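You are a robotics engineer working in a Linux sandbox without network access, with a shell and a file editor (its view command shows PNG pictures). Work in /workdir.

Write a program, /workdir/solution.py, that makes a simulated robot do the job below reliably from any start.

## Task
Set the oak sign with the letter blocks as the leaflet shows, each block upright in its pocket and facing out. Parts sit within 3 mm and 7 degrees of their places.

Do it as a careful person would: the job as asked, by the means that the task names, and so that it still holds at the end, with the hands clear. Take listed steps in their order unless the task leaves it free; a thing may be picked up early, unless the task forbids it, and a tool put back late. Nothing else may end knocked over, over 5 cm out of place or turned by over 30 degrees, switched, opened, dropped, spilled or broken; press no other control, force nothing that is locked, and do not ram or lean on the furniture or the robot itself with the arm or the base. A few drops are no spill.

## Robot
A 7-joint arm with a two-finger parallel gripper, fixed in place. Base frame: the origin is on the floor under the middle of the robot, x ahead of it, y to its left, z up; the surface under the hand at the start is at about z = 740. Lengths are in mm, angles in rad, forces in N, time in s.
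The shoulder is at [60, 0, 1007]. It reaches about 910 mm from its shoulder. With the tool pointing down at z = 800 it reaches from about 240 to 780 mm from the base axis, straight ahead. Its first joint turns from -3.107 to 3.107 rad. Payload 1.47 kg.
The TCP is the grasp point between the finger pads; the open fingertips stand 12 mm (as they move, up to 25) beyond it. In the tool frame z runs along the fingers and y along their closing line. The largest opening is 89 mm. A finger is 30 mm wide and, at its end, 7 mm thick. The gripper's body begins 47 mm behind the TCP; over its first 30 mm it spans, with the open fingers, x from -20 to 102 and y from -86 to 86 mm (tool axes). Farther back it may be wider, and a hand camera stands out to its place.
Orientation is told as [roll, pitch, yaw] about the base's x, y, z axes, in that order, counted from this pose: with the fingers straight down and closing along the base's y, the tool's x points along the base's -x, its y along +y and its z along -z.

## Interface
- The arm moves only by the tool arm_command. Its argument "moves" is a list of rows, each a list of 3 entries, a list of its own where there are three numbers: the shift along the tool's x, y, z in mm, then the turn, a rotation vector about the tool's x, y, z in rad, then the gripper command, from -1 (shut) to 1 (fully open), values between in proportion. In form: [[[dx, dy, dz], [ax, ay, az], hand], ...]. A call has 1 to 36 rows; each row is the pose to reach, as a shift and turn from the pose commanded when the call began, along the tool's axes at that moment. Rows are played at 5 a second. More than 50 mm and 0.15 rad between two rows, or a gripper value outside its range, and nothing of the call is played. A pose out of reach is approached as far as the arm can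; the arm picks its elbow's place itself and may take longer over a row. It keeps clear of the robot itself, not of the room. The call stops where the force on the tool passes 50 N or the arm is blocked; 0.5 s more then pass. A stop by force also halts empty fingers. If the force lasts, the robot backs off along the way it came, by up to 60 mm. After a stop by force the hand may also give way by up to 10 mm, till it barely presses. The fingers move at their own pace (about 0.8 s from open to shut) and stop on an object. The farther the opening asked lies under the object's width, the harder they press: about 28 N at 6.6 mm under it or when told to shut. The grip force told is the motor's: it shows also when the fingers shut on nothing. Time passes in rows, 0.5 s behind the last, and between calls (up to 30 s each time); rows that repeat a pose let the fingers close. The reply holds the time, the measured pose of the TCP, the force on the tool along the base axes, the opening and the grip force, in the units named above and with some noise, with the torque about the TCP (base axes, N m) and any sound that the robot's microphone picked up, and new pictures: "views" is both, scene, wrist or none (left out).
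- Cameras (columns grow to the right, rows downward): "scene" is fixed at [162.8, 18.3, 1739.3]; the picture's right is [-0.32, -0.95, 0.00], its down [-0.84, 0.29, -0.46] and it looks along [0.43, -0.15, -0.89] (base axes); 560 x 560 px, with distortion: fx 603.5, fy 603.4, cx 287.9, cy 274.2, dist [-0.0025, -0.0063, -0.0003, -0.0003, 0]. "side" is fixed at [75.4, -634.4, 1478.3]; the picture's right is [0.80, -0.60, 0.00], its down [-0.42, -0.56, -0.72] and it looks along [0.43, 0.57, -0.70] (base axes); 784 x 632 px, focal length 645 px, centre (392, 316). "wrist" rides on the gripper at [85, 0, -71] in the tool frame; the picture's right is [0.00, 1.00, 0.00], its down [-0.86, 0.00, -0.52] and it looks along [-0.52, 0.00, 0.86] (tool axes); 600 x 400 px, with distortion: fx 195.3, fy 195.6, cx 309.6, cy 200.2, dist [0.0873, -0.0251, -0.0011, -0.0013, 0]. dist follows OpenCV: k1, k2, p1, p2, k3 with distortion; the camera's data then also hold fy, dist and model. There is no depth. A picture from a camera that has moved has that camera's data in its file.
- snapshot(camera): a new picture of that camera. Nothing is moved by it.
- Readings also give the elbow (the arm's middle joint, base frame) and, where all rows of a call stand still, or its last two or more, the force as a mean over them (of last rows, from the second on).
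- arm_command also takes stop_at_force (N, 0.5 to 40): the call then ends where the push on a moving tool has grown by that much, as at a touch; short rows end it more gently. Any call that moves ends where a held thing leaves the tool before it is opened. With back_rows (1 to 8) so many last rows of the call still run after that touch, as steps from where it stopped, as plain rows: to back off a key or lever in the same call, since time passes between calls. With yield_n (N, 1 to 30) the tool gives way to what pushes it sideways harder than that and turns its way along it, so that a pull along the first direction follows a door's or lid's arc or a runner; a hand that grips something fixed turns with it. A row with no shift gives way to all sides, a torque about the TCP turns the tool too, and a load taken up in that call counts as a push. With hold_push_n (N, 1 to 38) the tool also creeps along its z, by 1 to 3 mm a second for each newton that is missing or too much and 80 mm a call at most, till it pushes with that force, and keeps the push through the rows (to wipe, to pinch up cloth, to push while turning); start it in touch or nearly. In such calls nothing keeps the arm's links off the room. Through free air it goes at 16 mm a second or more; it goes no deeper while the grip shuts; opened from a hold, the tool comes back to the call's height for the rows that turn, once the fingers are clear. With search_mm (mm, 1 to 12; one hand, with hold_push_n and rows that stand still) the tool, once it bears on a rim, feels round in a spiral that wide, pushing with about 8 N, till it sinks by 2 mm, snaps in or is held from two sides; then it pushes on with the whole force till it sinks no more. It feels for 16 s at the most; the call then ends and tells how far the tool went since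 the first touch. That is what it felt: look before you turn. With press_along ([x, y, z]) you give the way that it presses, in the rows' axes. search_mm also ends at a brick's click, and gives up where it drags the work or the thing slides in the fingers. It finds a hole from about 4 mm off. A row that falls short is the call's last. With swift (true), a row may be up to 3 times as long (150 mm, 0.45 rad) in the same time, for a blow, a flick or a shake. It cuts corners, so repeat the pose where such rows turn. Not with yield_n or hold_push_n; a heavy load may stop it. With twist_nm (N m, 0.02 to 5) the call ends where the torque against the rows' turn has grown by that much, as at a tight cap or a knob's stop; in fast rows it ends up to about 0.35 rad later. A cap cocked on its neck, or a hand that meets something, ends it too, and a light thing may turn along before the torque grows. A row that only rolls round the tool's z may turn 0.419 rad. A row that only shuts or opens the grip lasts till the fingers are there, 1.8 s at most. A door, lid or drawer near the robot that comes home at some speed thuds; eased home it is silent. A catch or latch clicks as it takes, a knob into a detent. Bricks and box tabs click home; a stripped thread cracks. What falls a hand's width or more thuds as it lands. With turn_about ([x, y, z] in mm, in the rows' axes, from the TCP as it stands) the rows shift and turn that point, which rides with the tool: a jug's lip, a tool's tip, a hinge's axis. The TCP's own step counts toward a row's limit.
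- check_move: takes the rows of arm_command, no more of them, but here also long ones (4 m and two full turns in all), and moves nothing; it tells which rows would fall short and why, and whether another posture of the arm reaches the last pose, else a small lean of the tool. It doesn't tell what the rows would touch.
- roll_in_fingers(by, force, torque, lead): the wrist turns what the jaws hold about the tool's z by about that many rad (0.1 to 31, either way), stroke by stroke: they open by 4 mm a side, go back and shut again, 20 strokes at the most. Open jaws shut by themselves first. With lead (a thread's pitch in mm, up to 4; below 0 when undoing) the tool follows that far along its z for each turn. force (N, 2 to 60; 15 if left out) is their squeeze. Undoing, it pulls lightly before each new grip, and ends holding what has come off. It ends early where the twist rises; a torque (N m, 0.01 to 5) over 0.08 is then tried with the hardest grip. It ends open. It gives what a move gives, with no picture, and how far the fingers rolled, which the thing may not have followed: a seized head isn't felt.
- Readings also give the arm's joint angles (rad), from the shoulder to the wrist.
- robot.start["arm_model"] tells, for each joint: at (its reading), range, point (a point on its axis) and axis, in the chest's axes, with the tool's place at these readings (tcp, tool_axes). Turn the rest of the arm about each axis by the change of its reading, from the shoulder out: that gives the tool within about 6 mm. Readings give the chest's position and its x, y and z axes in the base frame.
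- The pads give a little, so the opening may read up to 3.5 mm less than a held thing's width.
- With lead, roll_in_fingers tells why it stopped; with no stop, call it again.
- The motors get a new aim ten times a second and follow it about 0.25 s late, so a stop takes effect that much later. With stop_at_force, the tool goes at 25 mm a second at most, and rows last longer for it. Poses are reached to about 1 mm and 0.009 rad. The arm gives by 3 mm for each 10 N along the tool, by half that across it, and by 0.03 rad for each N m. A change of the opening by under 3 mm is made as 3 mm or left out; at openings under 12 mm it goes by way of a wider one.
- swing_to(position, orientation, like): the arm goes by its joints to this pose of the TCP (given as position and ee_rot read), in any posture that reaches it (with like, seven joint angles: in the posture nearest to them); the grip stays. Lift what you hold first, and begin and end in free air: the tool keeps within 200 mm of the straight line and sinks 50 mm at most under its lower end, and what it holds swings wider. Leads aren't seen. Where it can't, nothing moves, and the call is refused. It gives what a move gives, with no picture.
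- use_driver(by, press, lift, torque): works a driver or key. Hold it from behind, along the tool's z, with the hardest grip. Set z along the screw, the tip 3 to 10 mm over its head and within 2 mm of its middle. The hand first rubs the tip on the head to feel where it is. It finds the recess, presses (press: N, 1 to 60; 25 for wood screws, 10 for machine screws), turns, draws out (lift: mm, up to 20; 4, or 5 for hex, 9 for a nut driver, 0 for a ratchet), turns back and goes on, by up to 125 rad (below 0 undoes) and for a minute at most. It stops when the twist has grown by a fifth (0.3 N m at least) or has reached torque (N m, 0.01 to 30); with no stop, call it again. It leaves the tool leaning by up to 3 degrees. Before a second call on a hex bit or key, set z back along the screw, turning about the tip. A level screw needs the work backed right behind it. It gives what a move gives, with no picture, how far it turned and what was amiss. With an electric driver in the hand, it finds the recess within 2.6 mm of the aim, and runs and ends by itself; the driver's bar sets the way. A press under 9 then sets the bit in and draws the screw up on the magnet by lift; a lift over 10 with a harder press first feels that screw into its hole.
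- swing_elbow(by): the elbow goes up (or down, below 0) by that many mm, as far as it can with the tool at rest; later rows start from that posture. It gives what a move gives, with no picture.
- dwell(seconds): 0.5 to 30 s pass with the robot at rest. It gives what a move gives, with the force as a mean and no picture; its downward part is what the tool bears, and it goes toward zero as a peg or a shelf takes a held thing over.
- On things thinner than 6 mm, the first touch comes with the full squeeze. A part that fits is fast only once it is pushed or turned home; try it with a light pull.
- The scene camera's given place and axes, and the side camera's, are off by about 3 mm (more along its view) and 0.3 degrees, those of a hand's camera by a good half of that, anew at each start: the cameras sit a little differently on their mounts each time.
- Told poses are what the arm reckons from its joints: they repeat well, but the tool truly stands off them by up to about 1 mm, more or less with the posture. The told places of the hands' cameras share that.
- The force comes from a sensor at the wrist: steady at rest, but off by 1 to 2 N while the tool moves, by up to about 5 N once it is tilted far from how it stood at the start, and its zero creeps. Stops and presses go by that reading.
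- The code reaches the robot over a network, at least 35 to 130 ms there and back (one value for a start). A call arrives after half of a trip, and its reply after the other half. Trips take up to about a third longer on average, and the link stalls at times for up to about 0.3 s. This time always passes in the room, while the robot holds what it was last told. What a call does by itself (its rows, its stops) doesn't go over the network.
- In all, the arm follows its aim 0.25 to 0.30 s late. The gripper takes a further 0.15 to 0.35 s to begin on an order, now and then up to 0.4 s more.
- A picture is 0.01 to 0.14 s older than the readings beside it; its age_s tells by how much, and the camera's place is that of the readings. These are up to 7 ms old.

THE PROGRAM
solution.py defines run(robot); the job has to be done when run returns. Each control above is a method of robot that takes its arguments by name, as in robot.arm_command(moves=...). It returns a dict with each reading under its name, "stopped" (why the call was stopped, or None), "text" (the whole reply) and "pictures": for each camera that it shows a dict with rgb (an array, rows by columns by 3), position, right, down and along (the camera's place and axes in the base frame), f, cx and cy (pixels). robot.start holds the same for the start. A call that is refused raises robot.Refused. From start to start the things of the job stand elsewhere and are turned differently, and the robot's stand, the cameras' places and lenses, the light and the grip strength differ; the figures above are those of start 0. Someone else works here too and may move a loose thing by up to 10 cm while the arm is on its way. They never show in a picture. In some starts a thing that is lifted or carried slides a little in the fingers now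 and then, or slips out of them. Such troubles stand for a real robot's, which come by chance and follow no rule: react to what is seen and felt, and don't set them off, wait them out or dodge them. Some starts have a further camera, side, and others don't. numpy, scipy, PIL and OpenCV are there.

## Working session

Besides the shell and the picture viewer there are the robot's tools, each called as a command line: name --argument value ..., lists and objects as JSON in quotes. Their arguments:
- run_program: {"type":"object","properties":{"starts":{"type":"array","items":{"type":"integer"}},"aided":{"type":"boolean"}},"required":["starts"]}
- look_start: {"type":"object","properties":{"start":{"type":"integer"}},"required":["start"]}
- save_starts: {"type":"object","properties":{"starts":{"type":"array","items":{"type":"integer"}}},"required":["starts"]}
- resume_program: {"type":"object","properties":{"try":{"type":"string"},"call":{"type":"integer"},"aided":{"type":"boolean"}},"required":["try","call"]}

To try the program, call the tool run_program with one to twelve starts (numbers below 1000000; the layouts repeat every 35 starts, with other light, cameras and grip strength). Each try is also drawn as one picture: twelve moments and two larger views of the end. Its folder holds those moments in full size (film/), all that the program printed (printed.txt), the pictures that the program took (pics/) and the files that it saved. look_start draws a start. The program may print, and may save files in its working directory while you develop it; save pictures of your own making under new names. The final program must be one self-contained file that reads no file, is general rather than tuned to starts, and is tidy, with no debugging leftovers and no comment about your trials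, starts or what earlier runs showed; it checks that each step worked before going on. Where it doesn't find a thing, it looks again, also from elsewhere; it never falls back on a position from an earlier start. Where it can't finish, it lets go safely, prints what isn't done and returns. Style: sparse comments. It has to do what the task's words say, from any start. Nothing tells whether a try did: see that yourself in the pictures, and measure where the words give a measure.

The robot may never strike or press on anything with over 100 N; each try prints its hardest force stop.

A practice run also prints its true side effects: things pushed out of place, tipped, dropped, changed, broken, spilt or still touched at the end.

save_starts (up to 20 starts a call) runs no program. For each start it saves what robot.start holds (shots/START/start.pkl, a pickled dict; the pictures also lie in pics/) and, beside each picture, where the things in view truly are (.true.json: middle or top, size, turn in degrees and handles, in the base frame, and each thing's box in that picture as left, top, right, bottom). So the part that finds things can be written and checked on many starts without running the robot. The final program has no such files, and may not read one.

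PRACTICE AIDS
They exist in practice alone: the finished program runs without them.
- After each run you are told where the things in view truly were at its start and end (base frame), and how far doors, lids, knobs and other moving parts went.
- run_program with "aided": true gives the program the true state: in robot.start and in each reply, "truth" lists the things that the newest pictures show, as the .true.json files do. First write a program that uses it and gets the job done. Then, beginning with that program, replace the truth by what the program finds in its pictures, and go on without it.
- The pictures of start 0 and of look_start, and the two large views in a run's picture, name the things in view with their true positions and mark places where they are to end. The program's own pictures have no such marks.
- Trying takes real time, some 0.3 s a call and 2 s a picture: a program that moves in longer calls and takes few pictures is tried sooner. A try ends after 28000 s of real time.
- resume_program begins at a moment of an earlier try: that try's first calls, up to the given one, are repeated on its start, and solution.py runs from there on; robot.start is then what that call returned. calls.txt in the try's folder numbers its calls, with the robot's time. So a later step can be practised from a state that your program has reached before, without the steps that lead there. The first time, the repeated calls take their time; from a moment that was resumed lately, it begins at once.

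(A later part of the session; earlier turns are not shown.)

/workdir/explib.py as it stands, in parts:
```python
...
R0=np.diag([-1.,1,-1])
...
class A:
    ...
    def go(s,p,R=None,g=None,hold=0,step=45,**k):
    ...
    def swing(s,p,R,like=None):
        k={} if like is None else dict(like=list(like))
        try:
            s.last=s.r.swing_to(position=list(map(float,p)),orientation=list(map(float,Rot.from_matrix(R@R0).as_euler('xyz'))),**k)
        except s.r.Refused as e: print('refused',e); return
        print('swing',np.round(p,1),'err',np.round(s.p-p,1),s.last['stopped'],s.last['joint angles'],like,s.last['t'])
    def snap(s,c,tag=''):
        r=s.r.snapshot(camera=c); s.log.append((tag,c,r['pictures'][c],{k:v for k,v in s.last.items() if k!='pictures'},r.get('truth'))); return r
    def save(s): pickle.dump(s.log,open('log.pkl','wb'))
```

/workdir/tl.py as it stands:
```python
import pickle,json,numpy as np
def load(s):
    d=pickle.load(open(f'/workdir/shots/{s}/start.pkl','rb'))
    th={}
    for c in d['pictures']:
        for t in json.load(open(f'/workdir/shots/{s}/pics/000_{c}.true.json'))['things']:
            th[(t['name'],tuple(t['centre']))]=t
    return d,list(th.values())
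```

run_program --starts '[0]' --aided true

```text
start 0: the program ran to its end; ended at 76 s after 66 calls; force stops 0; side effects: none; picture: runs/004_start0/film.png
truly, at the start (base frame, mm): oak sign base middle [593.0, -76.0, 777.0], turned -89.0 degrees; letter block middle [390.0, -445.0, 763.0], turned -59.0 degrees; letter block middle [578.0, 237.0, 763.0], turned 130.0 degrees; letter block middle [446.0, 20.0, 763.0], turned 116.0 degrees; letter block middle [578.0, -313.0, 763.0], turned 131.0 degrees; letter block middle [644.0, 235.0, 763.0], turned -131.0 degrees; letter block middle [691.0, -154.0, 763.0], turned 3.0 degrees; letter block middle [608.0, 108.0, 763.0], turned -16.0 degrees; letter block middle [543.0, -252.0, 763.0], turned 28.0 degrees; letter block middle [473.0, -55.0, 763.0], turned 100.0 degrees; letter block middle [492.0, -332.0, 763.0], turned 108.0 degrees; letter block middle [617.0, -259.0, 763.0], turned -48.0 degrees
truly, at the end (base frame, mm): oak sign base middle [593.0, -76.0, 777.0], turned -89.0 degrees; letter block middle [391.0, -447.0, 763.0], turned -59.0 degrees; letter block middle [578.0, 237.0, 763.0], turned 130.0 degrees; letter block middle [446.0, 20.0, 763.0], turned 116.0 degrees; letter block middle [578.0, -313.0, 763.0], turned 131.0 degrees; letter block middle [644.0, 235.0, 763.0], turned -131.0 degrees; letter block middle [691.0, -154.0, 763.0], turned 3.0 degrees; letter block middle [608.0, 108.0, 763.0], turned -16.0 degrees; letter block middle [543.0, -252.0, 763.0], turned 28.0 degrees; letter block middle [473.0, -55.0, 763.0], turned 100.0 degrees; letter block middle [492.0, -332.0, 763.0], turned 108.0 degrees; letter block middle [617.0, -259.0,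 763.0], turned -48.0 degrees
e': [34.0, 18.0, 46.0], 'yaw': 131.0, 'tilt': 0, 'foot_top_z': [740.0, 786.0]}, {'name': 'letter block', 'centre': [644.0, 235.0, 763.0], 'size': [34.0, 18.0, 46.0], 'yaw': -131.0, 'tilt': 0, 'foot_top_z': [740.0, 786.0]}, {'name': 'letter block', 'centre': [691.0, -154.0, 763.0], 'size': [34.0, 18.0, 46.0], 'yaw': 3.0, 'tilt': 0, 'foot_top_z': [740.0, 786.0]}, {'name': 'letter block', 'centre': [608.0, 108.0, 763.0], 'size': [34.0, 18.0, 46.0], 'yaw': -16.0, 'tilt': 0, 'foot_top_z': [740.0, 786.0]}, {'name': 'letter block', 'centre': [543.0, -252.0, 763.0], 'size': [34.0, 18.0, 46.0], 'yaw': 28.0, 'tilt': 0, 'foot_top_z': [740.0, 786.0]}, {'name': 'letter block', 'centre': [473.0, -55.0, 763.0], 'size': [34.0, 18.0, 46.0], 'yaw': 100.0, 'tilt': 0, 'foot_top_z': [740.0, 786.0]}, {'name': 'letter block', 'centre': [492.0, -332.0, 763.0], 'size': [34.0, 18.0, 46.0], 'yaw': 108.0, 'tilt': 0, 'foot_top_z': [740.0, 786.0]}, {'name': 'letter block', 'centre': [617.0, -259.0, 763.0], 'size': [34.0, 18.0, 46.0], 'yaw': -48.0, 'tilt': 0, 'foot_top_z': [740.0, 786.0]}], 'pictures': {}}
[ 253.031 -397.267 1037.02 ] [[ 0.8003     -0.43003312 -0.4179    ]
 [-0.5996     -0.57397516 -0.5577    ]
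 [ 0.          0.69690015 -0.7172    ]]
go [ 330 -330 1150] err [-0.7 -0.6 -0.1] [ 0.003 -0.002 -0.004] None [1.119, 0.267, -2.196, 1.66, 0.22, 1.641, -0.429] 44.6 0.2 [-0.1, 0.0, -0.1] 64.2
go [ 329.3 -330.6 1149.9] err [0.  0.  0.1] [0. 0. 0.] None [1.119, 0.267, -2.196, 1.66, 0.22, 1.641, -0.429] 88.9 0.0 [-0.1, 0.2, -0.1] 65.7
go [ 329.3 -330.6 1150. ] err [0. 0. 0.] [0. 0. 0.] None [1.119, 0.267, -2.196, 1.66, 0.22, 1.641, -0.429] 88.9 0.2 [-0.1, 0.1, 0.0] 67.1
go [ 329.3 -330.6 1150. ] err [0. 0. 0.] [0. 0. 0.] None [1.119, 0.267, -2.196, 1.66, 0.22, 1.641, -0.429] 44.6 0.0 [-0.1, 0.0, 0.0] 68.5
go [ 329.3 -330.6 1150. ] err [0. 0. 0.] [0. 0. 0.] None [1.119, 0.267, -2.196, 1.66, 0.22, 1.641, -0.429] 44.6 0.1 [-0.1, 0.1, 0.0] 69.9
go [ 329.3 -330.6 1150. ] err [0. 0. 0.] [0. 0. 0.] None [1.119, 0.267, -2.196, 1.66, 0.22, 1.641, -0.429] 19.4 0.0 [-0.1, 0.0, 0.0] 71.3
go [ 329.3 -330.6 1150. ] err [0. 0. 0.] [0. 0. 0.] None [1.119, 0.267, -2.196, 1.66, 0.22, 1.641, -0.429] 19.4 0.1 [-0.1, 0.0, -0.1] 72.7
go [ 329.3 -330.6 1150. ] err [0. 0. 0.] [0. 0. 0.] None [1.119, 0.267, -2.196, 1.66, 0.22, 1.641, -0.429] 0.0 22.2 [0.0, 0.1, 0.0] 74.1
go [ 329.3 -330.6 1150. ] err [0. 0. 0.] [0. 0. 0.] None [1.119, 0.267, -2.196, 1.66, 0.22, 1.641, -0.429] 0.0 22.7 [-0.1, 0.0, -0.1] 75.5
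```

```bash
cd /workdir; ls runs/004_start0 runs/004_start0/pics | head -90 | tr '\n' ' '; cut -c1-420 runs/004_start0/printed.txt | head -90
```

```text
runs/004_start0: calls.txt film film.png log.pkl pics printed.txt solution.py  runs/004_start0/pics: 000_scene.json 000_scene.png 000_side.json 000_side.png 000_wrist.json 000_wrist.png 002_wrist.json 002_wrist.png 005_wrist.json 005_wrist.png 007_wrist.json 007_wrist.png 009_wrist.json 009_wrist.png 011_wrist.json 011_wrist.png 014_wrist.json 014_wrist.png 016_wrist.json 016_wrist.png 018_wrist.json 018_wrist.png 021_wrist.json 021_wrist.png 023_wrist.json 023_wrist.png 025_wrist.json 025_wrist.png 029_wrist.json 029_wrist.png 033_wrist.json 033_wrist.png 036_wrist.json 036_wrist.png 038_wrist.json 038_wrist.png 040_wrist.json 040_wrist.png 044_wrist.json 044_wrist.png 047_wrist.json 047_wrist.png 049_wrist.json 049_wrist.png 051_wrist.json 051_wrist.png 053_wrist.json 053_wrist.png 054_side.json 054_side.png 063_side.json 063_side.png 064_scene.json 064_scene.png 067_wrist.json 067_wrist.png 071_wrist.json 071_wrist.png 074_wrist.json 074_wrist.png 078_wrist.json 078_wrist.png [{'name': 'oak sign base', 'centre': [593.0, -76.0, 777.0], 'size': [270.0, 115.0, 75.0], 'yaw': -89.0, 'tilt': 0, 'foot_top_z': [740.0, 815.0]}, {'name': 'letter block', 'centre': [390.0, -445.0, 763.0], 'size': [34.0, 18.0, 46.0], 'yaw': -59.0, 'tilt': 0, 'foot_top_z': [740.0, 786.0]}]
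swing [ 450    0 1000] err [-0.2  0.2  0.6] None [0.047, -0.29, -0.045, 2.241, -0.009, 1.189, 0.012] [0, -0.3, 0, 1.4, 0, 1.5, 0] 3.5
t: 3.5
position: [449.8, 0.2, 1000.6]
ee_rot: [-0.004, 0.002, 3.138]
ft_force: [-0.2, 0.1, 0.1]
moment: [-0.01, -0.03, -0.01]
grip_width: 88.9
gripper_force: 0.0
joint angles: [0.047, -0.29, -0.045, 2.241, -0.009, 1.189, 0.012]
elbow: [26.9, -4.0, 1303.1]
chest position: [-0.3, 0.1, 1007.0]
chest axes: [[1.0, 0.0, 0.0001], [0.0, 1.0, 0.0], [-0.0001, 0.0, 1.0]]
dict_keys(['stopped', 'text', 'taken', 'truth', 'pictures']) taken
go [ 500 -156  860] err [ 0.4 -0.7 -0.1] [-0.005 -0.     0.   ] None [-0.106, 0.14, -0.237, 2.206, 0.038, 0.798, -0.368] 88.9 0.1 [-0.1, 0.1, -0.2] 5.5
go [ 560 -156  860] err [ 0.1  0.1 -0.4] [-0.     0.002  0.002] None [-0.105, 0.311, -0.211, 1.974, 0.084, 0.866, -0.361] 88.9 0.2 [0.0, 0.0, 0.0] 7.0
go [500 -76 860] err [-0.3  0.1  0.2] [-0.     0.002  0.002] None [-0.002, 0.075, -0.171, 2.285, 0.017, 0.784, -0.185] 88.9 0.0 [0.1, 0.0, 0.1] 8.6
go [560 -76 860] err [ 0.2  0.6 -0.2] [-0.     0.002  0.002] None [-0.002, 0.253, -0.155, 2.051, 0.052, 0.843, -0.188] 88.9 0.1 [-0.2, 0.1, -0.2] 10.0
go [500   4 860] err [ 0.2 -0.4  0.7] [-0.002 -0.002 -0.   ] None [0.105, 0.054, -0.096, 2.309, 0.005, 0.777, 0.003] 88.9 0.0 [-0.1, -0.1, 0.2] 11.6
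go [560   4 860] err [-0.2 -0.3 -0.2] [-0.002 -0.002 -0.   ] None [0.096, 0.232, -0.093, 2.079, 0.028, 0.831, -0.012] 88.9 0.1 [-0.1, 0.2, 0.1] 13.1
go [480 -76 880] err [ 0.  -0.3 -0.2] [ 0.002 -0.001 -0.004] None [0.38, -0.234, -0.492, 2.808, 0.543, -0.066, -0.682] 88.9 0.2 [1.2, 0.3, -0.5] 15.1
go [500 -76 820] err [-0.3  0.8 -0.7] [0.002 0.005 0.005] None [1.778, -0.735, -2.007, 2.841, 0.206, -0.909, -0.843] 88.9 0.0 [1.4, 0.4, -0.2] 16.9
go [560 -76 950] err [-0.2 -0.2  0.7] [-0.003  0.001 -0.005] None [1.6, -0.644, -1.721, 2.763, 0.129, -0.92, -0.726] 88.9 0.0 [1.3, 0.2, -0.1] 18.7
go [660 -60 900] err [0.2 0.4 0.7] [0.002 0.001 0.001] None [2.114, -1.19, -2.149, 2.314, -0.271, -1.237, -0.878] 88.9 0.0 [1.1, 0.0, 0.4] 20.4
go [560 -60 950] err [-0.7 -0.4 -0.5] [ 0.003 -0.005  0.002] None [2.431, -0.148, -2.524, 1.946, -0.093, 1.072, -0.054] 88.9 0.1 [0.0, 0.1, 0.0] 23.6
go [590  60 860] err [ 0.3  0.3 -0.4] [-0.002  0.004  0.002] None [2.529, -0.466, -2.33, 1.915, -0.419, 0.941, -1.173] 88.9 0.0 [0.0, 0.0, -0.1] 27.0
go [ 590 -200  860] err [-0.5 -0.4  0. ] [ 0.004 -0.005 -0.002] None [2.351, -0.478, -2.649, 1.784, -0.267, 0.942, -0.185] 88.9 0.2 [0.1, 0.0, -0.1] 30.4
go [ 590 -200  860] err [ 0.1 -0.5 -0.4] [-0.004  0.    -0.002] None [2.347, -0.485, -2.639, 1.778, -0.284, 0.949, 1.398] 88.9 0.0 [0.1, 0.0, 0.0] 33.8
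go [ 390 -445  860] err [ 0.2 -0.1  0.1] [0.003 0.004 0.   ] None [1.77, -0.445, -2.644, 1.831, -0.26, 0.935, 0.271] 88.9 0.1 [0.0, 0.1, -0.3] 36.4
go [ 390 -445  820] err [0. 0. 0.] [ 0.    -0.004  0.002] None [1.766, -0.51, -2.649, 1.868, -0.311, 0.838, 0.302] 88.9 0.0 [-0.1, 0.0, 0.0] 37.6
go [ 390 -445  820] err [0.4 0.3 0.1] [-0.005  0.001 -0.002] None [1.787, -0.504, -2.669, 1.869, -0.307, 0.836, 1.876] 88.9 0.1 [0.1, 0.1, -0.1] 41.1
go [ 390 -445  820] err [ 0.1  0.1 -0.1] [0.    0.004 0.002] None [1.515, -0.621, -2.342, 1.843, -0.559, 0.918, 0.463] 88.9 0.0 [-0.1, 0.1, 0.0] 44.5
go [ 390 -445  820] err [ 0.  -0.2 -0.3] [ 0.    -0.004 -0.001] None [1.328, -0.787, -2.082, 1.826, -0.801, 1.03, -0.967] 88.9 0.1 [0.0, 0.1, -0.1] 47.9
go [ 390 -445  820] err [0.1 0.  0.8] [0.001 0.001 0.   ] None [1.525, -0.613, -2.356, 1.847, -0.539, 0.911, 0.45] 44.3 0.0 [-0.1, -0.1, 0.0] 51.7
go [ 390 -445  778] err [-0.2  0.1 -0.5] [0. 0. 0.] None [1.557, -0.693, -2.405, 1.857, -0.616, 0.836, 0.496] 44.3 0.1 [0.0, 0.2, 0.1] 52.9
go [ 389.8 -444.9  777.5] err [0.  0.1 0. ] [0. 0. 0.] None [1.557, -0.693, -2.405, 1.857, -0.616, 0.836, 0.496] 18.0 27.9 [0.0, 0.1, 0.1] 54.3
t: 54.3
position: [389.8, -444.8, 777.5]
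ee_rot: [0.0, -0.001, 2.112]
ft_force: [0.0, 0.1, 0.1]
mean force: [-0.02, 0.12, 0.08]
moment: [-0.01, 0.01, -0.01]
grip_width: 18.0
gripper_force: 27.9
joint angles: [1.557, -0.693, -2.405, 1.857, -0.616, 0.836, 0.496]
elbow: [92.2, -218.1, 1208.0]
joints allow a turn about the tool's z of: [2.793, -3.84]
chest position: [-0.2, 0.1, 1007.0]
chest axes: [[1.0, 0.0, 0.0], [0.0, 1.0, 0.0], [0.0, 0.0, 1.0]]
go [ 390 -445  850] err [0.3 0.2 0.6] [0. 0. 0.] None [1.501, -0.564, -2.321, 1.827, -0.494, 0.969, 0.422] 18.0 28.1 [0.0, 0.2, -0.2] 55.7
go [ 390 -445  785] err [-0.6  0.  -1. ] [0. 0. 0.] None [1.545, -0.684, -2.391, 1.855, -0.611, 0.85, 0.492] 18.0 28.3 [-0.1, 0.1, -0.1] 57.2
go [ 390 -445  765] err [ 0.4 -1.3 12.4] [0. 0. 0.] stopped in row 7: the force on the tool changed by as much as was asked; the commanded pose now lies on the row's line, as far along as the tool got [1.553, -0.7, -2.4, 1.85, -0.625, 0.841, 0.499] 18.0 28.6 [-0.1, 0.1, 0.4] 59.1
t: 59.1
position: [390.4, -446.3, 777.4]
ee_rot: [0.0, -0.001, 2.112]
ft_force: [-0.1, 0.1, 0.4]
moment: [-0.01, 0.0, 0.0]
grip_width: 18.0
gripper_force: 28.6
joint angles: [1.553, -0.7, -2.4, 1.85, -0.625, 0.841, 0.499]
elbow: [92.0, -218.8, 1206.0]
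joints allow a turn about the tool's z of: [2.793, -3.84]
chest position: [-0.2, 0.1, 1007.0]
chest axes: [[1.0, 0.0, 0.0], [0.0, 1.0, 0.0], [0.0, 0.0, 1.0]]
stopped in row 7: the force on the tool changed by as much as was asked; the commanded pose now lies on the row's line, as far along as the tool got
go [ 390.4 -446.3  777.4] err [0. 0. 0.] [0. 0. 0.] None [1.553, -0.7, -2.4, 1.85, -0.625, 0.841, 0.499] 44.6 0.1 [0.0, 0.1, 0.1] 60.3
go [ 390 -445  900] err [-0.1  1.2  0. ] [-0.    -0.     0.002] None [1.447, -0.501, -2.241, 1.782, -0.442, 1.077, 0.391] 44.6 0.0 [0.0, 0.3, 0.1] 61.8
{'stopped': None, 'text': 'would fall short: row 2 (row 2: the arm is stretched; short by 244.0 mm and 0.0 rad; no clear posture reaches the last pose from here)', 'would fall short': 'row 2 (row 2: the arm is stretched; short by 244.0 mm and 0.0 rad; no clear posture reaches the last pose from here)', 'truth': [{'name': 'oak sign base', 'centre': [593.0, -76.0, 777.0], 'size': [270.0, 115.0, 75.0], 'yaw': -89.0, 'ti
[ 253.031 -397.267 1037.02 ] [[ 0.8003     -0.43003312 -0.4179    ]
 [-0.5996     -0.57397516 -0.5577    ]
 [ 0.          0.69690015 -0.7172    ]]
go [ 330 -330 1150] err [-0.7 -0.6 -0.1] [ 0.003 -0.002 -0.004] None [1.119, 0.267, -2.196, 1.66, 0.22, 1.641, -0.429] 44.6 0.2 [-0.1, 0.0, -0.1] 64.2
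go [ 329.3 -330.6 1149.9] err [0.  0.  0.1] [0. 0. 0.] None [1.119, 0.267, -2.196, 1.66, 0.22, 1.641, -0.429] 88.9 0.0 [-0.1, 0.2, -0.1] 65.7
go [ 329.3 -330.6 1150. ] err [0. 0. 0.] [0. 0. 0.] None [1.119, 0.267, -2.196, 1.66, 0.22, 1.641, -0.429] 88.9 0.2 [-0.1, 0.1, 0.0] 67.1
go [ 329.3 -330.6 1150. ] err [0. 0. 0.] [0. 0. 0.] None [1.119, 0.267, -2.196, 1.66, 0.22, 1.641, -0.429] 44.6 0.0 [-0.1, 0.0, 0.0] 68.5
go [ 329.3 -330.6 1150. ] err [0. 0. 0.] [0. 0. 0.] None [1.119, 0.267, -2.196, 1.66, 0.22, 1.641, -0.429] 44.6 0.1 [-0.1, 0.1, 0.0] 69.9
go [ 329.3 -330.6 1150. ] err [0. 0. 0.] [0. 0. 0.] None [1.119, 0.267, -2.196, 1.66, 0.22, 1.641, -0.429] 19.4 0.0 [-0.1, 0.0, 0.0] 71.3
go [ 329.3 -330.6 1150. ] err [0. 0. 0.] [0. 0. 0.] None [1.119, 0.267, -2.196, 1.66, 0.22, 1.641, -0.429] 19.4 0.1 [-0.1, 0.0, -0.1] 72.7
go [ 329.3 -330.6 1150. ] err [0. 0. 0.] [0. 0. 0.] None [1.119, 0.267, -2.196, 1.66, 0.22, 1.641, -0.429] 0.0 22.2 [0.0, 0.1, 0.0] 74.1
go [ 329.3 -330.6 1150. ] err [0. 0. 0.] [0. 0. 0.] None [1.119, 0.267, -2.196, 1.66, 0.22, 1.641, -0.429] 0.0 22.7 [-0.1, 0.0, -0.1] 75.5
```

```bash
cd /workdir; cat >> tl.py <<'E'
import cv2
def sheet(ims,n,path,labels=None):
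    ims=[np.ascontiguousarray(i if i.ndim==3 else np.dstack([i]*3)).astype(np.uint8) for i in ims]
    h=max(i.shape[0] for i in ims); w=max(i.shape[1] for i in ims)
    out=np.zeros((h*((len(ims)+n-1)//n),w*n,3),np.uint8)
    for k,i in enumerate(ims):
        i=i[:,:,::-1].copy()
        if labels is not False: cv2.putText(i,str(k if labels is None else labels[k]),(2,13),0,.45,(0,255,255),1)
        out[k//n*h:k//n*h+i.shape[0],k%n*w:k%n*w+i.shape[1]]=i
    cv2.imwrite(path,out)
E
python3 -c "
from tl import *
L=pickle.load(open('runs/004_start0/log.pkl','rb'))
print([(i,l[0],l[1]) for i,l in enumerate(L)])
sheet([L[i][2]['rgb'] for i in (0,3,4,7,9,10,11,14,15,18,19,25)],3,'v/a.png',(0,3,4,7,9,10,11,14,15,18,19,25))
"
```

```text
[(0, 'top', 'wrist'), (1, 'base', 'wrist'), (2, 'base', 'wrist'), (3, 'base', 'wrist'), (4, 'base', 'wrist'), (5, 'base', 'wrist'), (6, 'base', 'wrist'), (7, 'base', 'wrist'), (8, 'base', 'wrist'), (9, 'leaf', 'wrist'), (10, 'leaf', 'wrist'), (11, 'base', 'wrist'), (12, 'base', 'wrist'), (13, 'blk', 'wrist'), (14, 'blk', 'wrist'), (15, 'blk', 'wrist'), (16, 'blk', 'wrist'), (17, 'blk', 'wrist'), (18, 'blk', 'wrist'), (19, 'held', 'wrist'), (20, 'held', 'wrist'), (21, 'held', 'side'), (22, 'grip', 'side'), (23, 'grip', 'scene'), (24, 'grip', 'wrist'), (25, 'grip', 'wrist'), (26, 'grip', 'wrist'), (27, 'grip', 'wrist')]
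```

View /workdir/v/a.png

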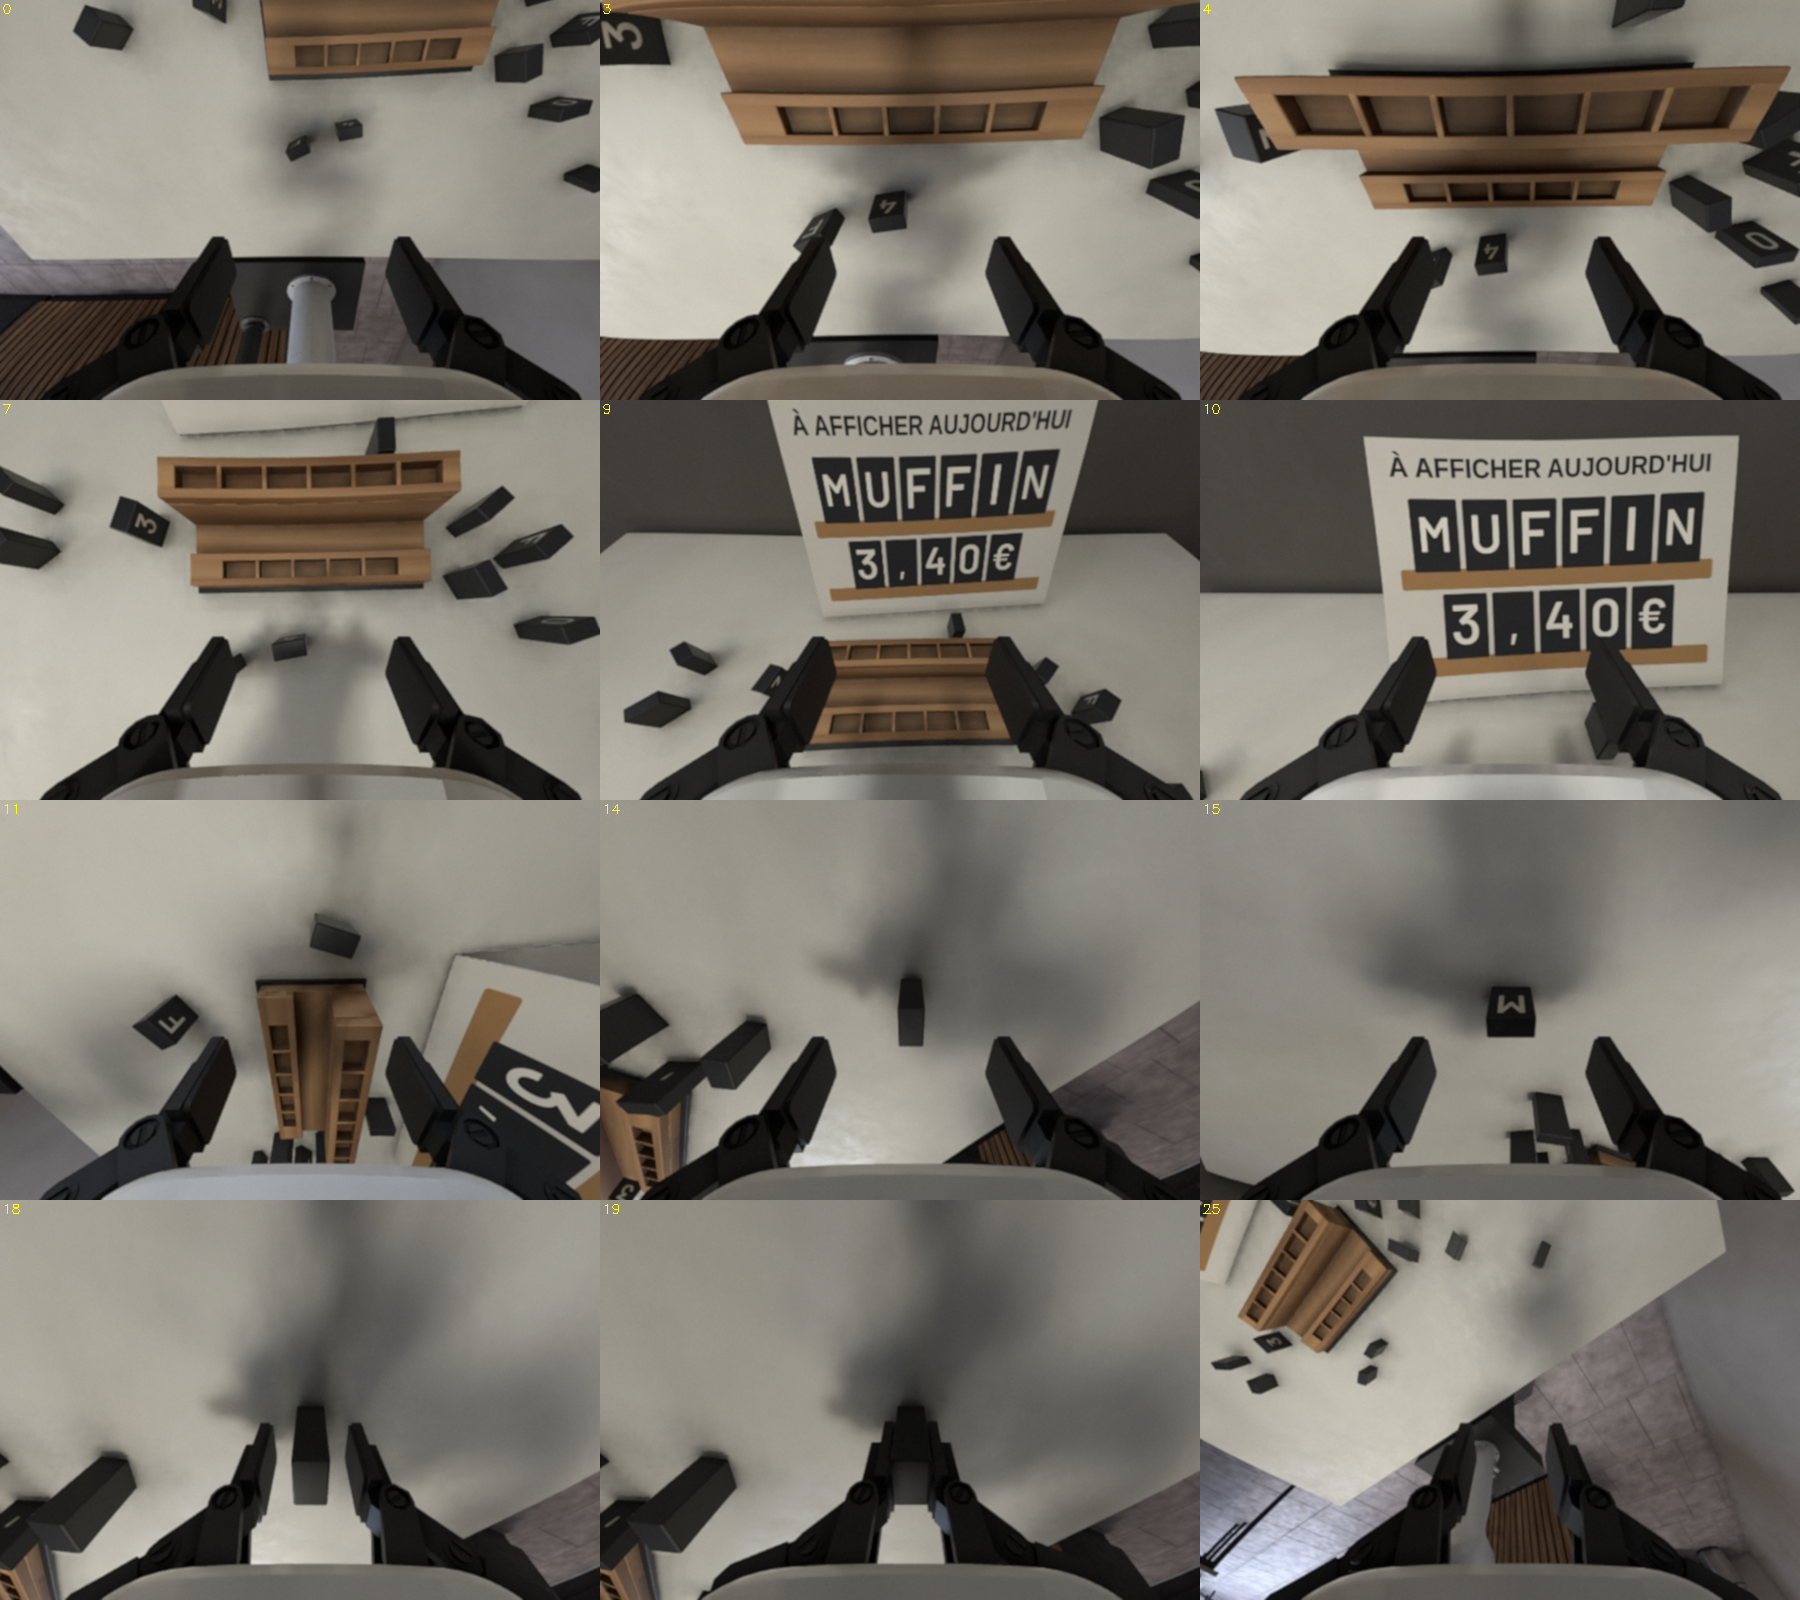

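```bash
cd /workdir; cat >> tl.py <<'E'
def proj(c,P):
    M=np.array([c['right'],c['down'],c['along']]); q=(np.asarray(P,float)-c['position'])@M.T
    x=q[...,0]/q[...,2]; y=q[...,1]/q[...,2]; k1,k2,p1,p2,k3=c.get('dist',[0]*5)
    r2=x*x+y*y; s=1+r2*(k1+r2*(k2+r2*k3))
    u=x*s+2*p1*x*y+p2*(r2+2*x*x); v=y*s+p1*(r2+2*y*y)+2*p2*x*y
    out=np.stack([c['f']*u+c['cx'],c.get('fy',c['f'])*v+c['cy']],-1)
    out[(q[...,2]<1)|(r2>3.8)]=-100
    return out
def Rz(a): return np.array([[np.cos(a),-np.sin(a),0],[np.sin(a),np.cos(a),0],[0,0,1]])
def rect(c,o,ex,ey,xs,ys):
    X,Y=np.meshgrid(xs,ys); P=o+X[...,None]*ex+Y[...,None]*ey
    u=proj(c,P).astype(np.float32)
    return cv2.remap(c['rgb'],u[...,0],u[...,1],cv2.INTER_CUBIC)
def grid(im,xs,ys,st=10):
    im=im.copy()
    for x in range(int(np.ceil(min(xs)/st))*st,int(max(xs)),st):
        i=int(np.argmin(abs(xs-x))); im[::6,i]=(0,255,0)
        if x%(2*st)==0: cv2.putText(im,str(x),(i,im.shape[0]-3),0,.35,(255,255,0))
    for y in range(int(np.ceil(min(ys)/st))*st,int(max(ys)),st):
        i=int(np.argmin(abs(ys-y))); im[i,::6]=(0,255,0); cv2.putText(im,str(y),(15,i),0,.35,(255,255,0))
    return im
E
python3 -c "
from tl import *
L=pickle.load(open('runs/004_start0/log.pkl','rb'))
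R=Rz(np.radians(-89)); o=np.array([593,-76,740.])
xs=np.arange(-150,150,1/3)
ims=[]
for i,z,y0 in ((4,75,10),(7,75,10),(3,35,-70),(7,35,-70),(4,35,-70),(8,35,-70)):
    ys=np.arange(y0+60,y0,-1/3)
    ims.append(grid(rect(L[i][2],o+[0,0,z],R[:,0],R[:,1],xs,ys),xs,ys))
sheet(ims,2,'v/a.png')
ims=[]
xs=np.arange(-70,70,.2); ys=np.arange(85,-5,-.2)
for i,x in ((11,-130),(12,130)):
    ims.append(grid(rect(L[i][2],o+R[:,0]*x,R[:,1],R[:,2],xs,ys),xs,ys))
ims+= [cv2.resize(L[22][2]['rgb'],None,fx=.9,fy=.9),cv2.resize(L[21][2]['rgb'][300:,350:750],None,fx=1.7,fy=1.7)]
sheet(ims,2,'v/b.png')
"
```

```text
(no output)
```

View /workdir/v/a.png

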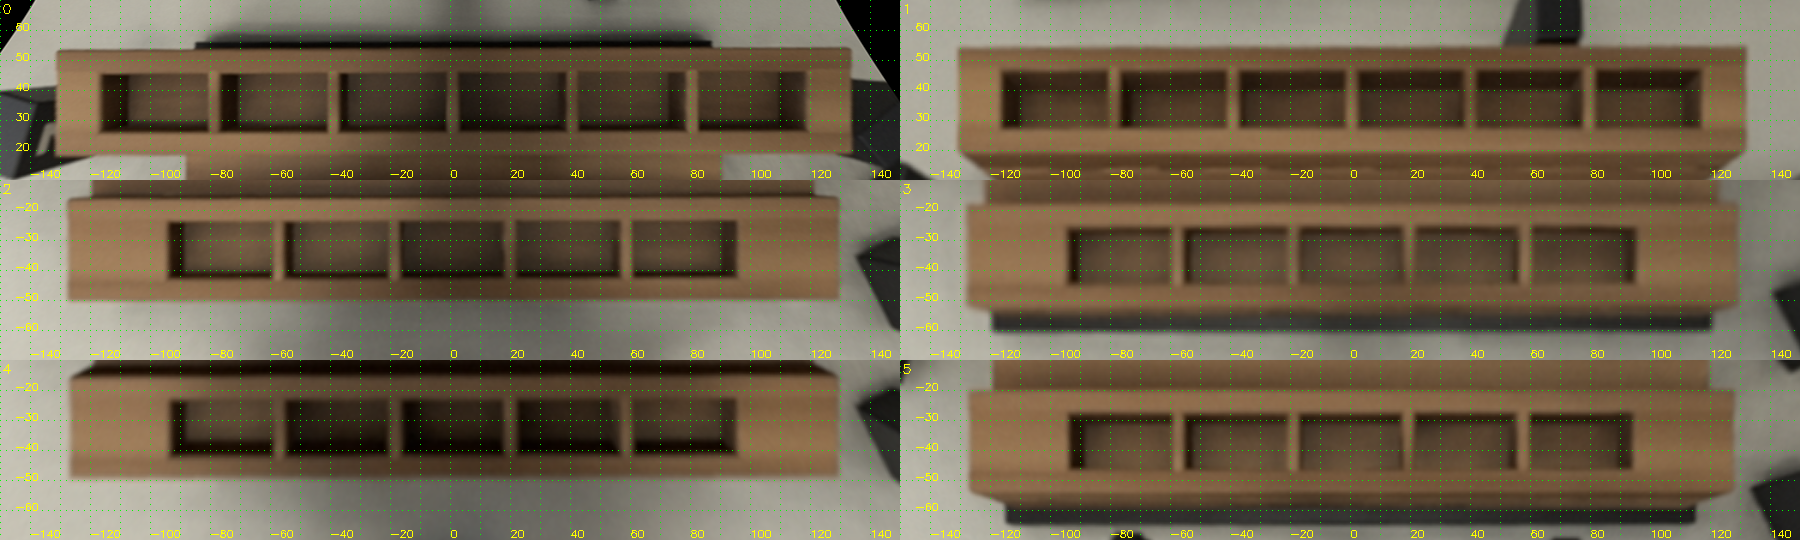

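View /workdir/v/b.png

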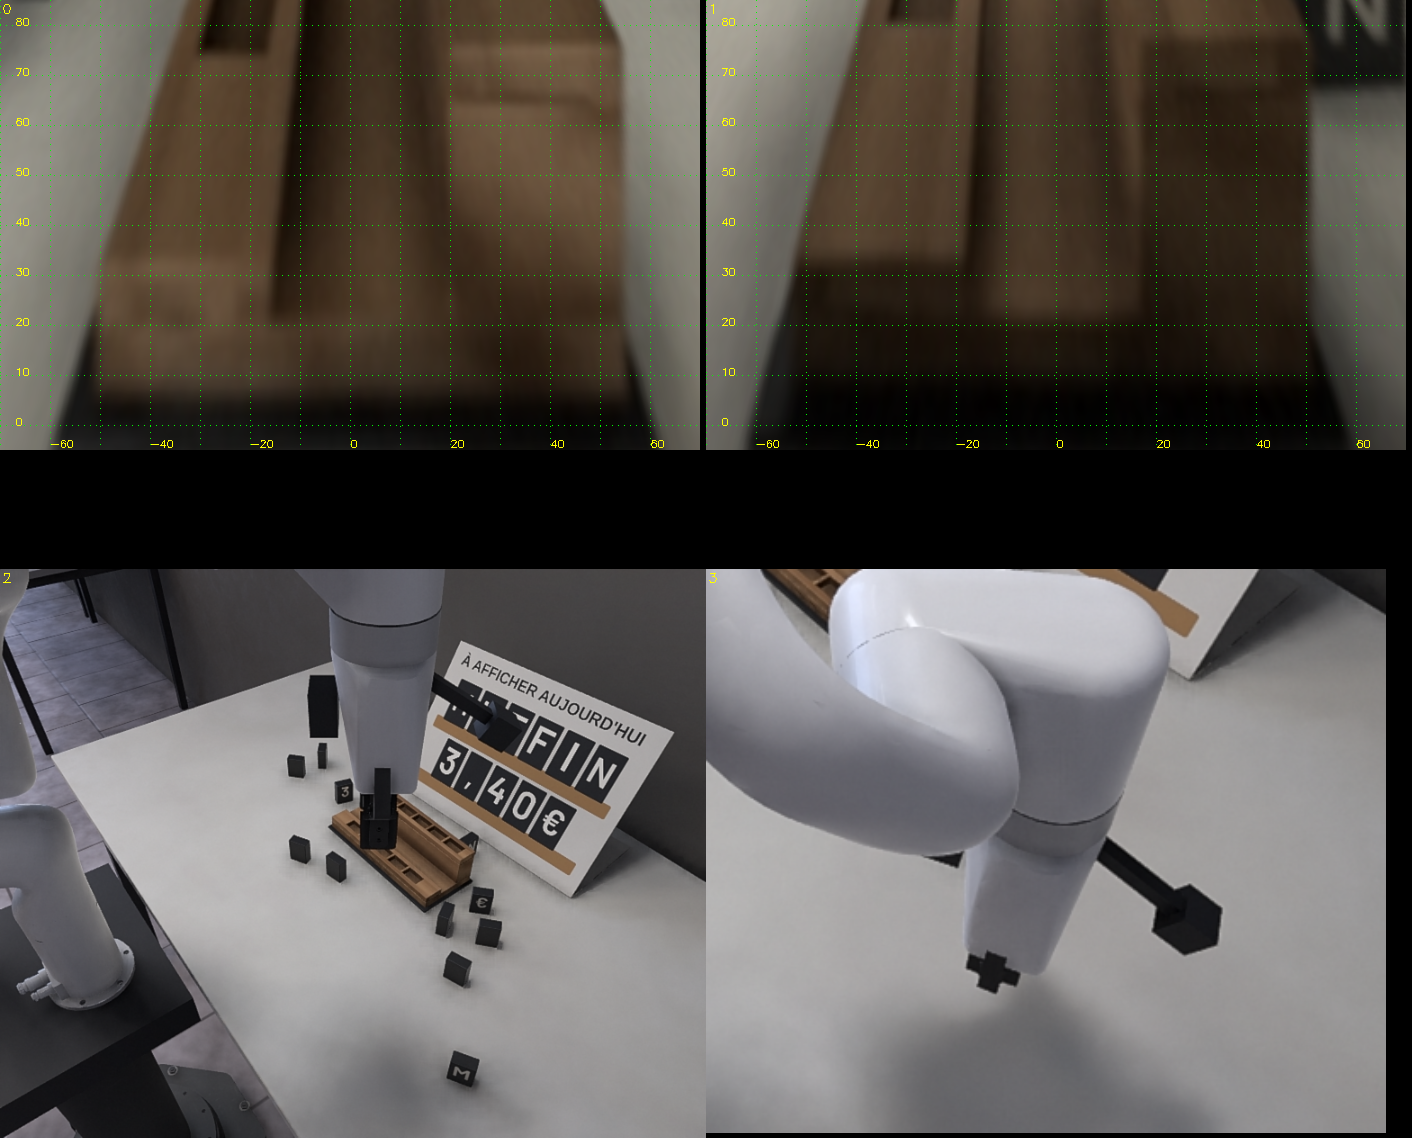

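```bash
cd /workdir; mkdir -p src; cat > src/a_geom.py <<'E'
"""Sets letter blocks into the pockets of a two-tier oak sign, as a leaflet shows them.

Poses are 4x4 matrices in mm. A box is a pair of a pose and half sizes. Sign, leaflet and
blocks have x along the reading direction, z up, and their front towards -y.
"""
import itertools

import cv2
import numpy as np
from scipy import ndimage
from scipy.spatial.transform import Rotation

X, Y, Z = np.eye(3)
TOOL_DOWN = np.diag([-1.0, 1.0, -1.0])
CORNERS = np.array(list(itertools.product((-1.0, 1.0), repeat=3)))


# ---------------------------------------------------------------- geometry

def shift(x=0.0, y=0.0, z=0.0):
    pose = np.eye(4)
    pose[:3, 3] = x, y, z
    return pose


def turn(vector):
    pose = np.eye(4)
    pose[:3, :3] = cv2.Rodrigues(np.asarray(vector, float))[0]
    return pose


def frame(origin, x, z):
    """The pose with this z axis whose x axis is nearest to x."""
    z = unit(z)
    y = unit(np.cross(z, x))
    pose = shift(*origin)
    pose[:3, :3] = np.column_stack([np.cross(y, z), y, z])
    return pose


def unit(v):
    return v / np.maximum(np.linalg.norm(v, axis=-1, keepdims=True), 1e-9)


def inv(pose):
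    return np.linalg.inv(pose)


def apply(pose, points):
    return np.asarray(points) @ pose[:3, :3].T + pose[:3, 3]


def nudge(step):
    return shift(*step[:3]) @ turn(step[3:])


def step_between(a, b):
    """Shift and rotation vector from pose a to pose b, in a's axes."""
    d = inv(a) @ b
    return np.r_[d[:3, 3], Rotation.from_matrix(d[:3, :3]).as_rotvec()]


def apart(a, b):
    step = step_between(a, b)
    return np.linalg.norm(step[:3]), np.linalg.norm(step[3:])


def line(a, b, mm, rad=0.13):
    distance, angle = apart(a, b)
    n = int(max(distance / mm, angle / rad)) + 1
    step = step_between(a, b)
    return [a @ nudge(step * (i + 1) / n) for i in range(n)]


def span(x, y, z):
    bounds = np.array([x, y, z], float)
    return shift(*bounds.mean(1)), np.abs(bounds[:, 1] - bounds[:, 0]) / 2


def placed(pose, boxes):
    return [(pose @ at, half) for at, half in boxes]


def grown(boxes, by):
    return [(at, half + by) for at, half in boxes]


def box_distance(points, boxes):
    nearest = np.full(np.shape(points)[:-1], np.inf)
    for at, half in boxes:
        out = np.abs(apply(inv(at), points)) - half
        nearest = np.minimum(nearest, np.linalg.norm(np.maximum(out, 0), axis=-1) + np.minimum(out.max(-1), 0))
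    return nearest


def ray_hits(eye, points, boxes, beyond=False):
    """Whether a box lies between the eye and each point (or anywhere on that ray)."""
    hit = np.zeros(np.shape(points)[:-1], bool)
    for at, half in boxes:
        start = (eye - at[:3, 3]) @ at[:3, :3]
        ray = (points - eye) @ at[:3, :3] + 1e-9
        a, b = (-half - start) / ray, (half - start) / ray
        enter, leave = np.minimum(a, b).max(-1), np.maximum(a, b).min(-1)
        hit |= (enter < leave) & (leave > 0) & (beyond | (enter < 1))
    return hit


def clearance(poses, parts, boxes, limit=30.0):
    """For each pose, the least gap between the parts that ride on it and the boxes."""
    poses = np.asarray(poses)
    gaps = np.full(len(poses), limit)
    if not len(poses) or not boxes:
        return gaps
    box_at, box_half = map(np.array, zip(*boxes))
    to_box = inv(box_at)
    for at, half in parts:
        part = poses @ at
        centre = np.einsum('bij,nj->nbi', to_box[:, :3], part[:, :, 3])
        n, b = np.nonzero((np.abs(centre) - box_half).max(-1) < limit + np.linalg.norm(half))
        if not len(n):
            continue
        own = (to_box[b, :3, :3] @ part[n, :3, :3]).transpose(0, 2, 1)
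        other = np.broadcast_to(np.eye(3), own.shape)
        axes = np.concatenate([own, other, np.cross(own[:, :, None], other[:, None]).reshape(-1, 9, 3)], 1)
        axes = unit(axes + 1e-7)
        gap = (np.abs(axes @ centre[n, b][..., None]) - np.abs(axes) @ box_half[b][..., None])[..., 0]
        gap -= np.abs(axes @ own.transpose(0, 2, 1)) @ half
        np.minimum.at(gaps, n, gap.max(1))
    return gaps


E
cat > src/c_kin.py <<'E'
# ---------------------------------------------------------------- kinematics

class Chain:
    """The arm's kinematics, for many postures at once. Solutions keep the elbow up."""

    SOLVED = [0, 1, 3, 4, 5]
    LEAST_ELBOW_BEND = 0.66
    MOST_ELBOW_BEND = 2.85

    def __init__(self, start):
        model = start['arm_model']
        axes = np.array(start['chest axes'], float)
        chest = frame(start['chest position'], axes[0], axes[2])
        self.at = np.array(model['at'])
        self.points = apply(chest, model['point'])
        self.axes = unit(np.array(model['axis']) @ chest[:3, :3].T)
        self.tool = tool_pose(start)
        self.shoulder = self.points[0]
        self.low, self.high = (np.array(model['range']) + [0.2, -0.2]).T
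        self.low[3], self.high[3] = self.LEAST_ELBOW_BEND, self.MOST_ELBOW_BEND

    def forward(self, joints):
        """Tool poses, and a point and the axis of each joint."""
        joints = np.atleast_2d(joints)
        moved = np.tile(np.eye(4), (len(joints), 1, 1))
        points, axes = [], []
        for point, axis, angle in zip(self.points, self.axes, (joints - self.at).T):
            points.append(moved[:, :3, :3] @ point + moved[:, :3, 3])
            axes.append(moved[:, :3, :3] @ axis)
            k = np.cross(np.eye(3), axis)
            step = np.tile(np.eye(4), (len(joints), 1, 1))
            step[:, :3, :3] += np.sin(angle)[:, None, None] * k + (1 - np.cos(angle))[:, None, None] * (k @ k)
            step[:, :3, 3] = point - step[:, :3, :3] @ point
            moved = moved @ step
        return moved @ self.tool, np.stack(points, 1), np.stack(axes, 1)

    def solve(self, poses):
        """Joint angles for the poses, and whether each pose is reached."""
        poses = np.asarray(poses).reshape(-1, 4, 4)
        goal, along = poses[:, :3, 3], poses[:, :3, 2]
        wrist = goal - 250 * along - self.shoulder
        joints = np.tile([0, 0.2, 0, 1.7, 0, 1.2, 0], (len(poses), 1))
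        joints[:, 0] = np.arctan2(wrist[:, 1], wrist[:, 0])
        reached = np.zeros(len(poses), bool)
        todo = np.arange(len(poses))
        for _ in range(30):
            tool, points, axes = self.forward(joints[todo])
            tip, z = tool[:, None, :3, 3], tool[:, None, :3, 2]
            error = np.c_[goal[todo] - tip[:, 0], 300 * (along[todo] - z[:, 0])]
            done = np.linalg.norm(error, axis=1) < 0.3
            reached[todo[done]] = True
            jac = np.concatenate([np.cross(axes, tip - points), 300 * np.cross(axes, z)], 2)[:, self.SOLVED]
            step = np.linalg.solve(jac @ jac.transpose(0, 2, 1) + 100 * np.eye(5), jac @ error[..., None])[..., 0]
            step /= np.maximum(1, np.abs(step).max(1, keepdims=True, initial=0) / 0.4)
            joints[np.ix_(todo, self.SOLVED)] += step
            joints = np.clip(joints, self.low, self.high)
            todo = todo[~done]
            if not len(todo):
                break
        rest = self.forward(joints)[0][:, :3, :3].transpose(0, 2, 1) @ poses[:, :3, :3]
        joints[:, 6] = np.arctan2(rest[:, 1, 0], rest[:, 0, 0])
        return joints, reached & (np.abs(joints[:, 6]) < self.high[6]) & (np.abs(joints[:, 4]) < 2.0)

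    def links(self, joints):
        """Boxes round the column, upper arm, forearm and wrist in one posture."""
        tool, points, axes = (a[0] for a in self.forward(joints))
        shoulder, elbow, wrist = points[0], points[3], points[5]
        knuckle = apply(tool, [0, 0, -247])
        bend = wrist - 340 * axes[4]
        bones = [(shoulder - 250 * Z, shoulder, axes[1], 65, 110), (shoulder, elbow, axes[3], 70, 120),
                 (elbow, bend, axes[3], 55, 110), (bend, wrist, axes[5], 50, 100),
                 (wrist, knuckle, axes[5], 46, 50), (apply(tool, [0, 0, -190]), knuckle, axes[5], 44, 44)]
        return [(frame((a + b) / 2, side, b - a), np.array([wide, thick, np.linalg.norm(b - a) / 2 + thick]))
                for a, b, side, thick, wide in bones]


def tool_pose(reading):
    pose = shift(*reading['position'])
    pose[:3, :3] = Rotation.from_euler('xyz', reading['ee_rot']).as_matrix() @ TOOL_DOWN
    return pose


E
cat src/a_geom.py src/c_kin.py > k.py; python3 -c "
from k import *
from tl import load,pickle
import time
L=pickle.load(open('runs/004_start0/log.pkl','rb'))
d,th=load(0); c=Chain(d)
for l in L[::4]:
    print(np.round(step_between(c.forward(l[3]['joint angles'])[0][0],tool_pose(l[3])),3), [np.round(x,2) for x in c.solve(tool_pose(l[3]))])
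t=time.time(); c.solve([tool_pose(L[3][3])@shift(i,0,0) for i in range(1000)]); print(time.time()-t)
for s in range(35):
    d,th=load(s); p=d['pictures']['scene']; a=p['position']+p['along']*(740-p['position'][2])/p['along'][2]
    b=np.array([t['centre'] for t in th if t['name']=='letter block'])-[60,0,0]; az=np.arctan2(a[1],a[0]-60); bz=np.arctan2(b[:,1],b[:,0])-az
    print(s,a[:2].round(),round(az,2),bz.min().round(2),bz.max().round(2),end=' | ')
"
cat k.py explib.py > solution.py; cat >> solution.py <<'E'
def run(robot):
    a=A(robot); c=Chain(robot.start)
    p=robot.start['pictures']['scene']; aim=p['position']+p['along']*(740-p['position'][2])/p['along'][2]
    az=np.arctan2(aim[1],aim[0]-60)
    for k,v in robot.start['pictures'].items(): a.log.append(('start',k,v,{k:v for k,v in a.last.items() if k!='pictures'},robot.start.get('truth')))
    def sw(T):
        q,ok=c.solve(T); print(ok); a.swing(T[:3,3],T[:3,:3],[float(x) for x in q[0].round(3)])
    for d in (-.7,0,.7):
        T=shift(60,0,0)@turn(Z*(az+d))@shift(500,0,1040)@turn(-Y*.6)@turn(X*np.pi)
        sw(T); a.snap('wrist','survey')
        if d: a.snap('scene','survey')
    if abs(robot.start['position'][0]-394.7)<.2:
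        D=Rz(np.pi)@R0
        T=shift(300,-340,1050)@turn(Z*np.radians(53))@turn(X*np.pi)@turn(-Y*.6)
        sw(T)
        for g in (1,0,-.42):
            a.go(a.p,g=g); a.snap('side','grip'); a.snap('wrist','grip')
        sw(shift(550,-50,950)@turn(Z*1.5)@turn(X*np.pi)); R=a.R
        a.snap('side','arm')
        print('repeat')
        for i in range(6): a.go([552,-53,940],R)
        print('down')
        for i in range(12): a.go([552,-53,939-i],R)
        print('raw')
        for ax in range(3):
          for i in range(10):
            d=[0,0,0]; d[ax]=.25
            a.last=robot.arm_command(moves=[[d,[0,0,0],a.g]]); print(a.last['position'],a.last['ee_rot'],a.last['joint angles'])
    a.save()
E
```

```text
Traceback (most recent call last):
numpy._core._exceptions._UFuncOutputCastingError: Cannot cast ufunc 'multiply' output from dtype('float64') to dtype('bool') with casting rule 'same_kind'

During handling of the above exception, another exception occurred:

Traceback (most recent call last):
  File "<string>", line 8, in <module>
    print(np.round(step_between(c.forward(l[3]['joint angles'])[0][0],tool_pose(l[3])),3), [np.round(x,2) for x in c.solve(tool_pose(l[3]))])
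                                                                                            ~~~~~~~~^^^^^
numpy._core._exceptions._UFuncOutputCastingError: Cannot cast ufunc 'multiply' output from dtype('float64') to dtype('bool') with casting rule 'same_kind'
```

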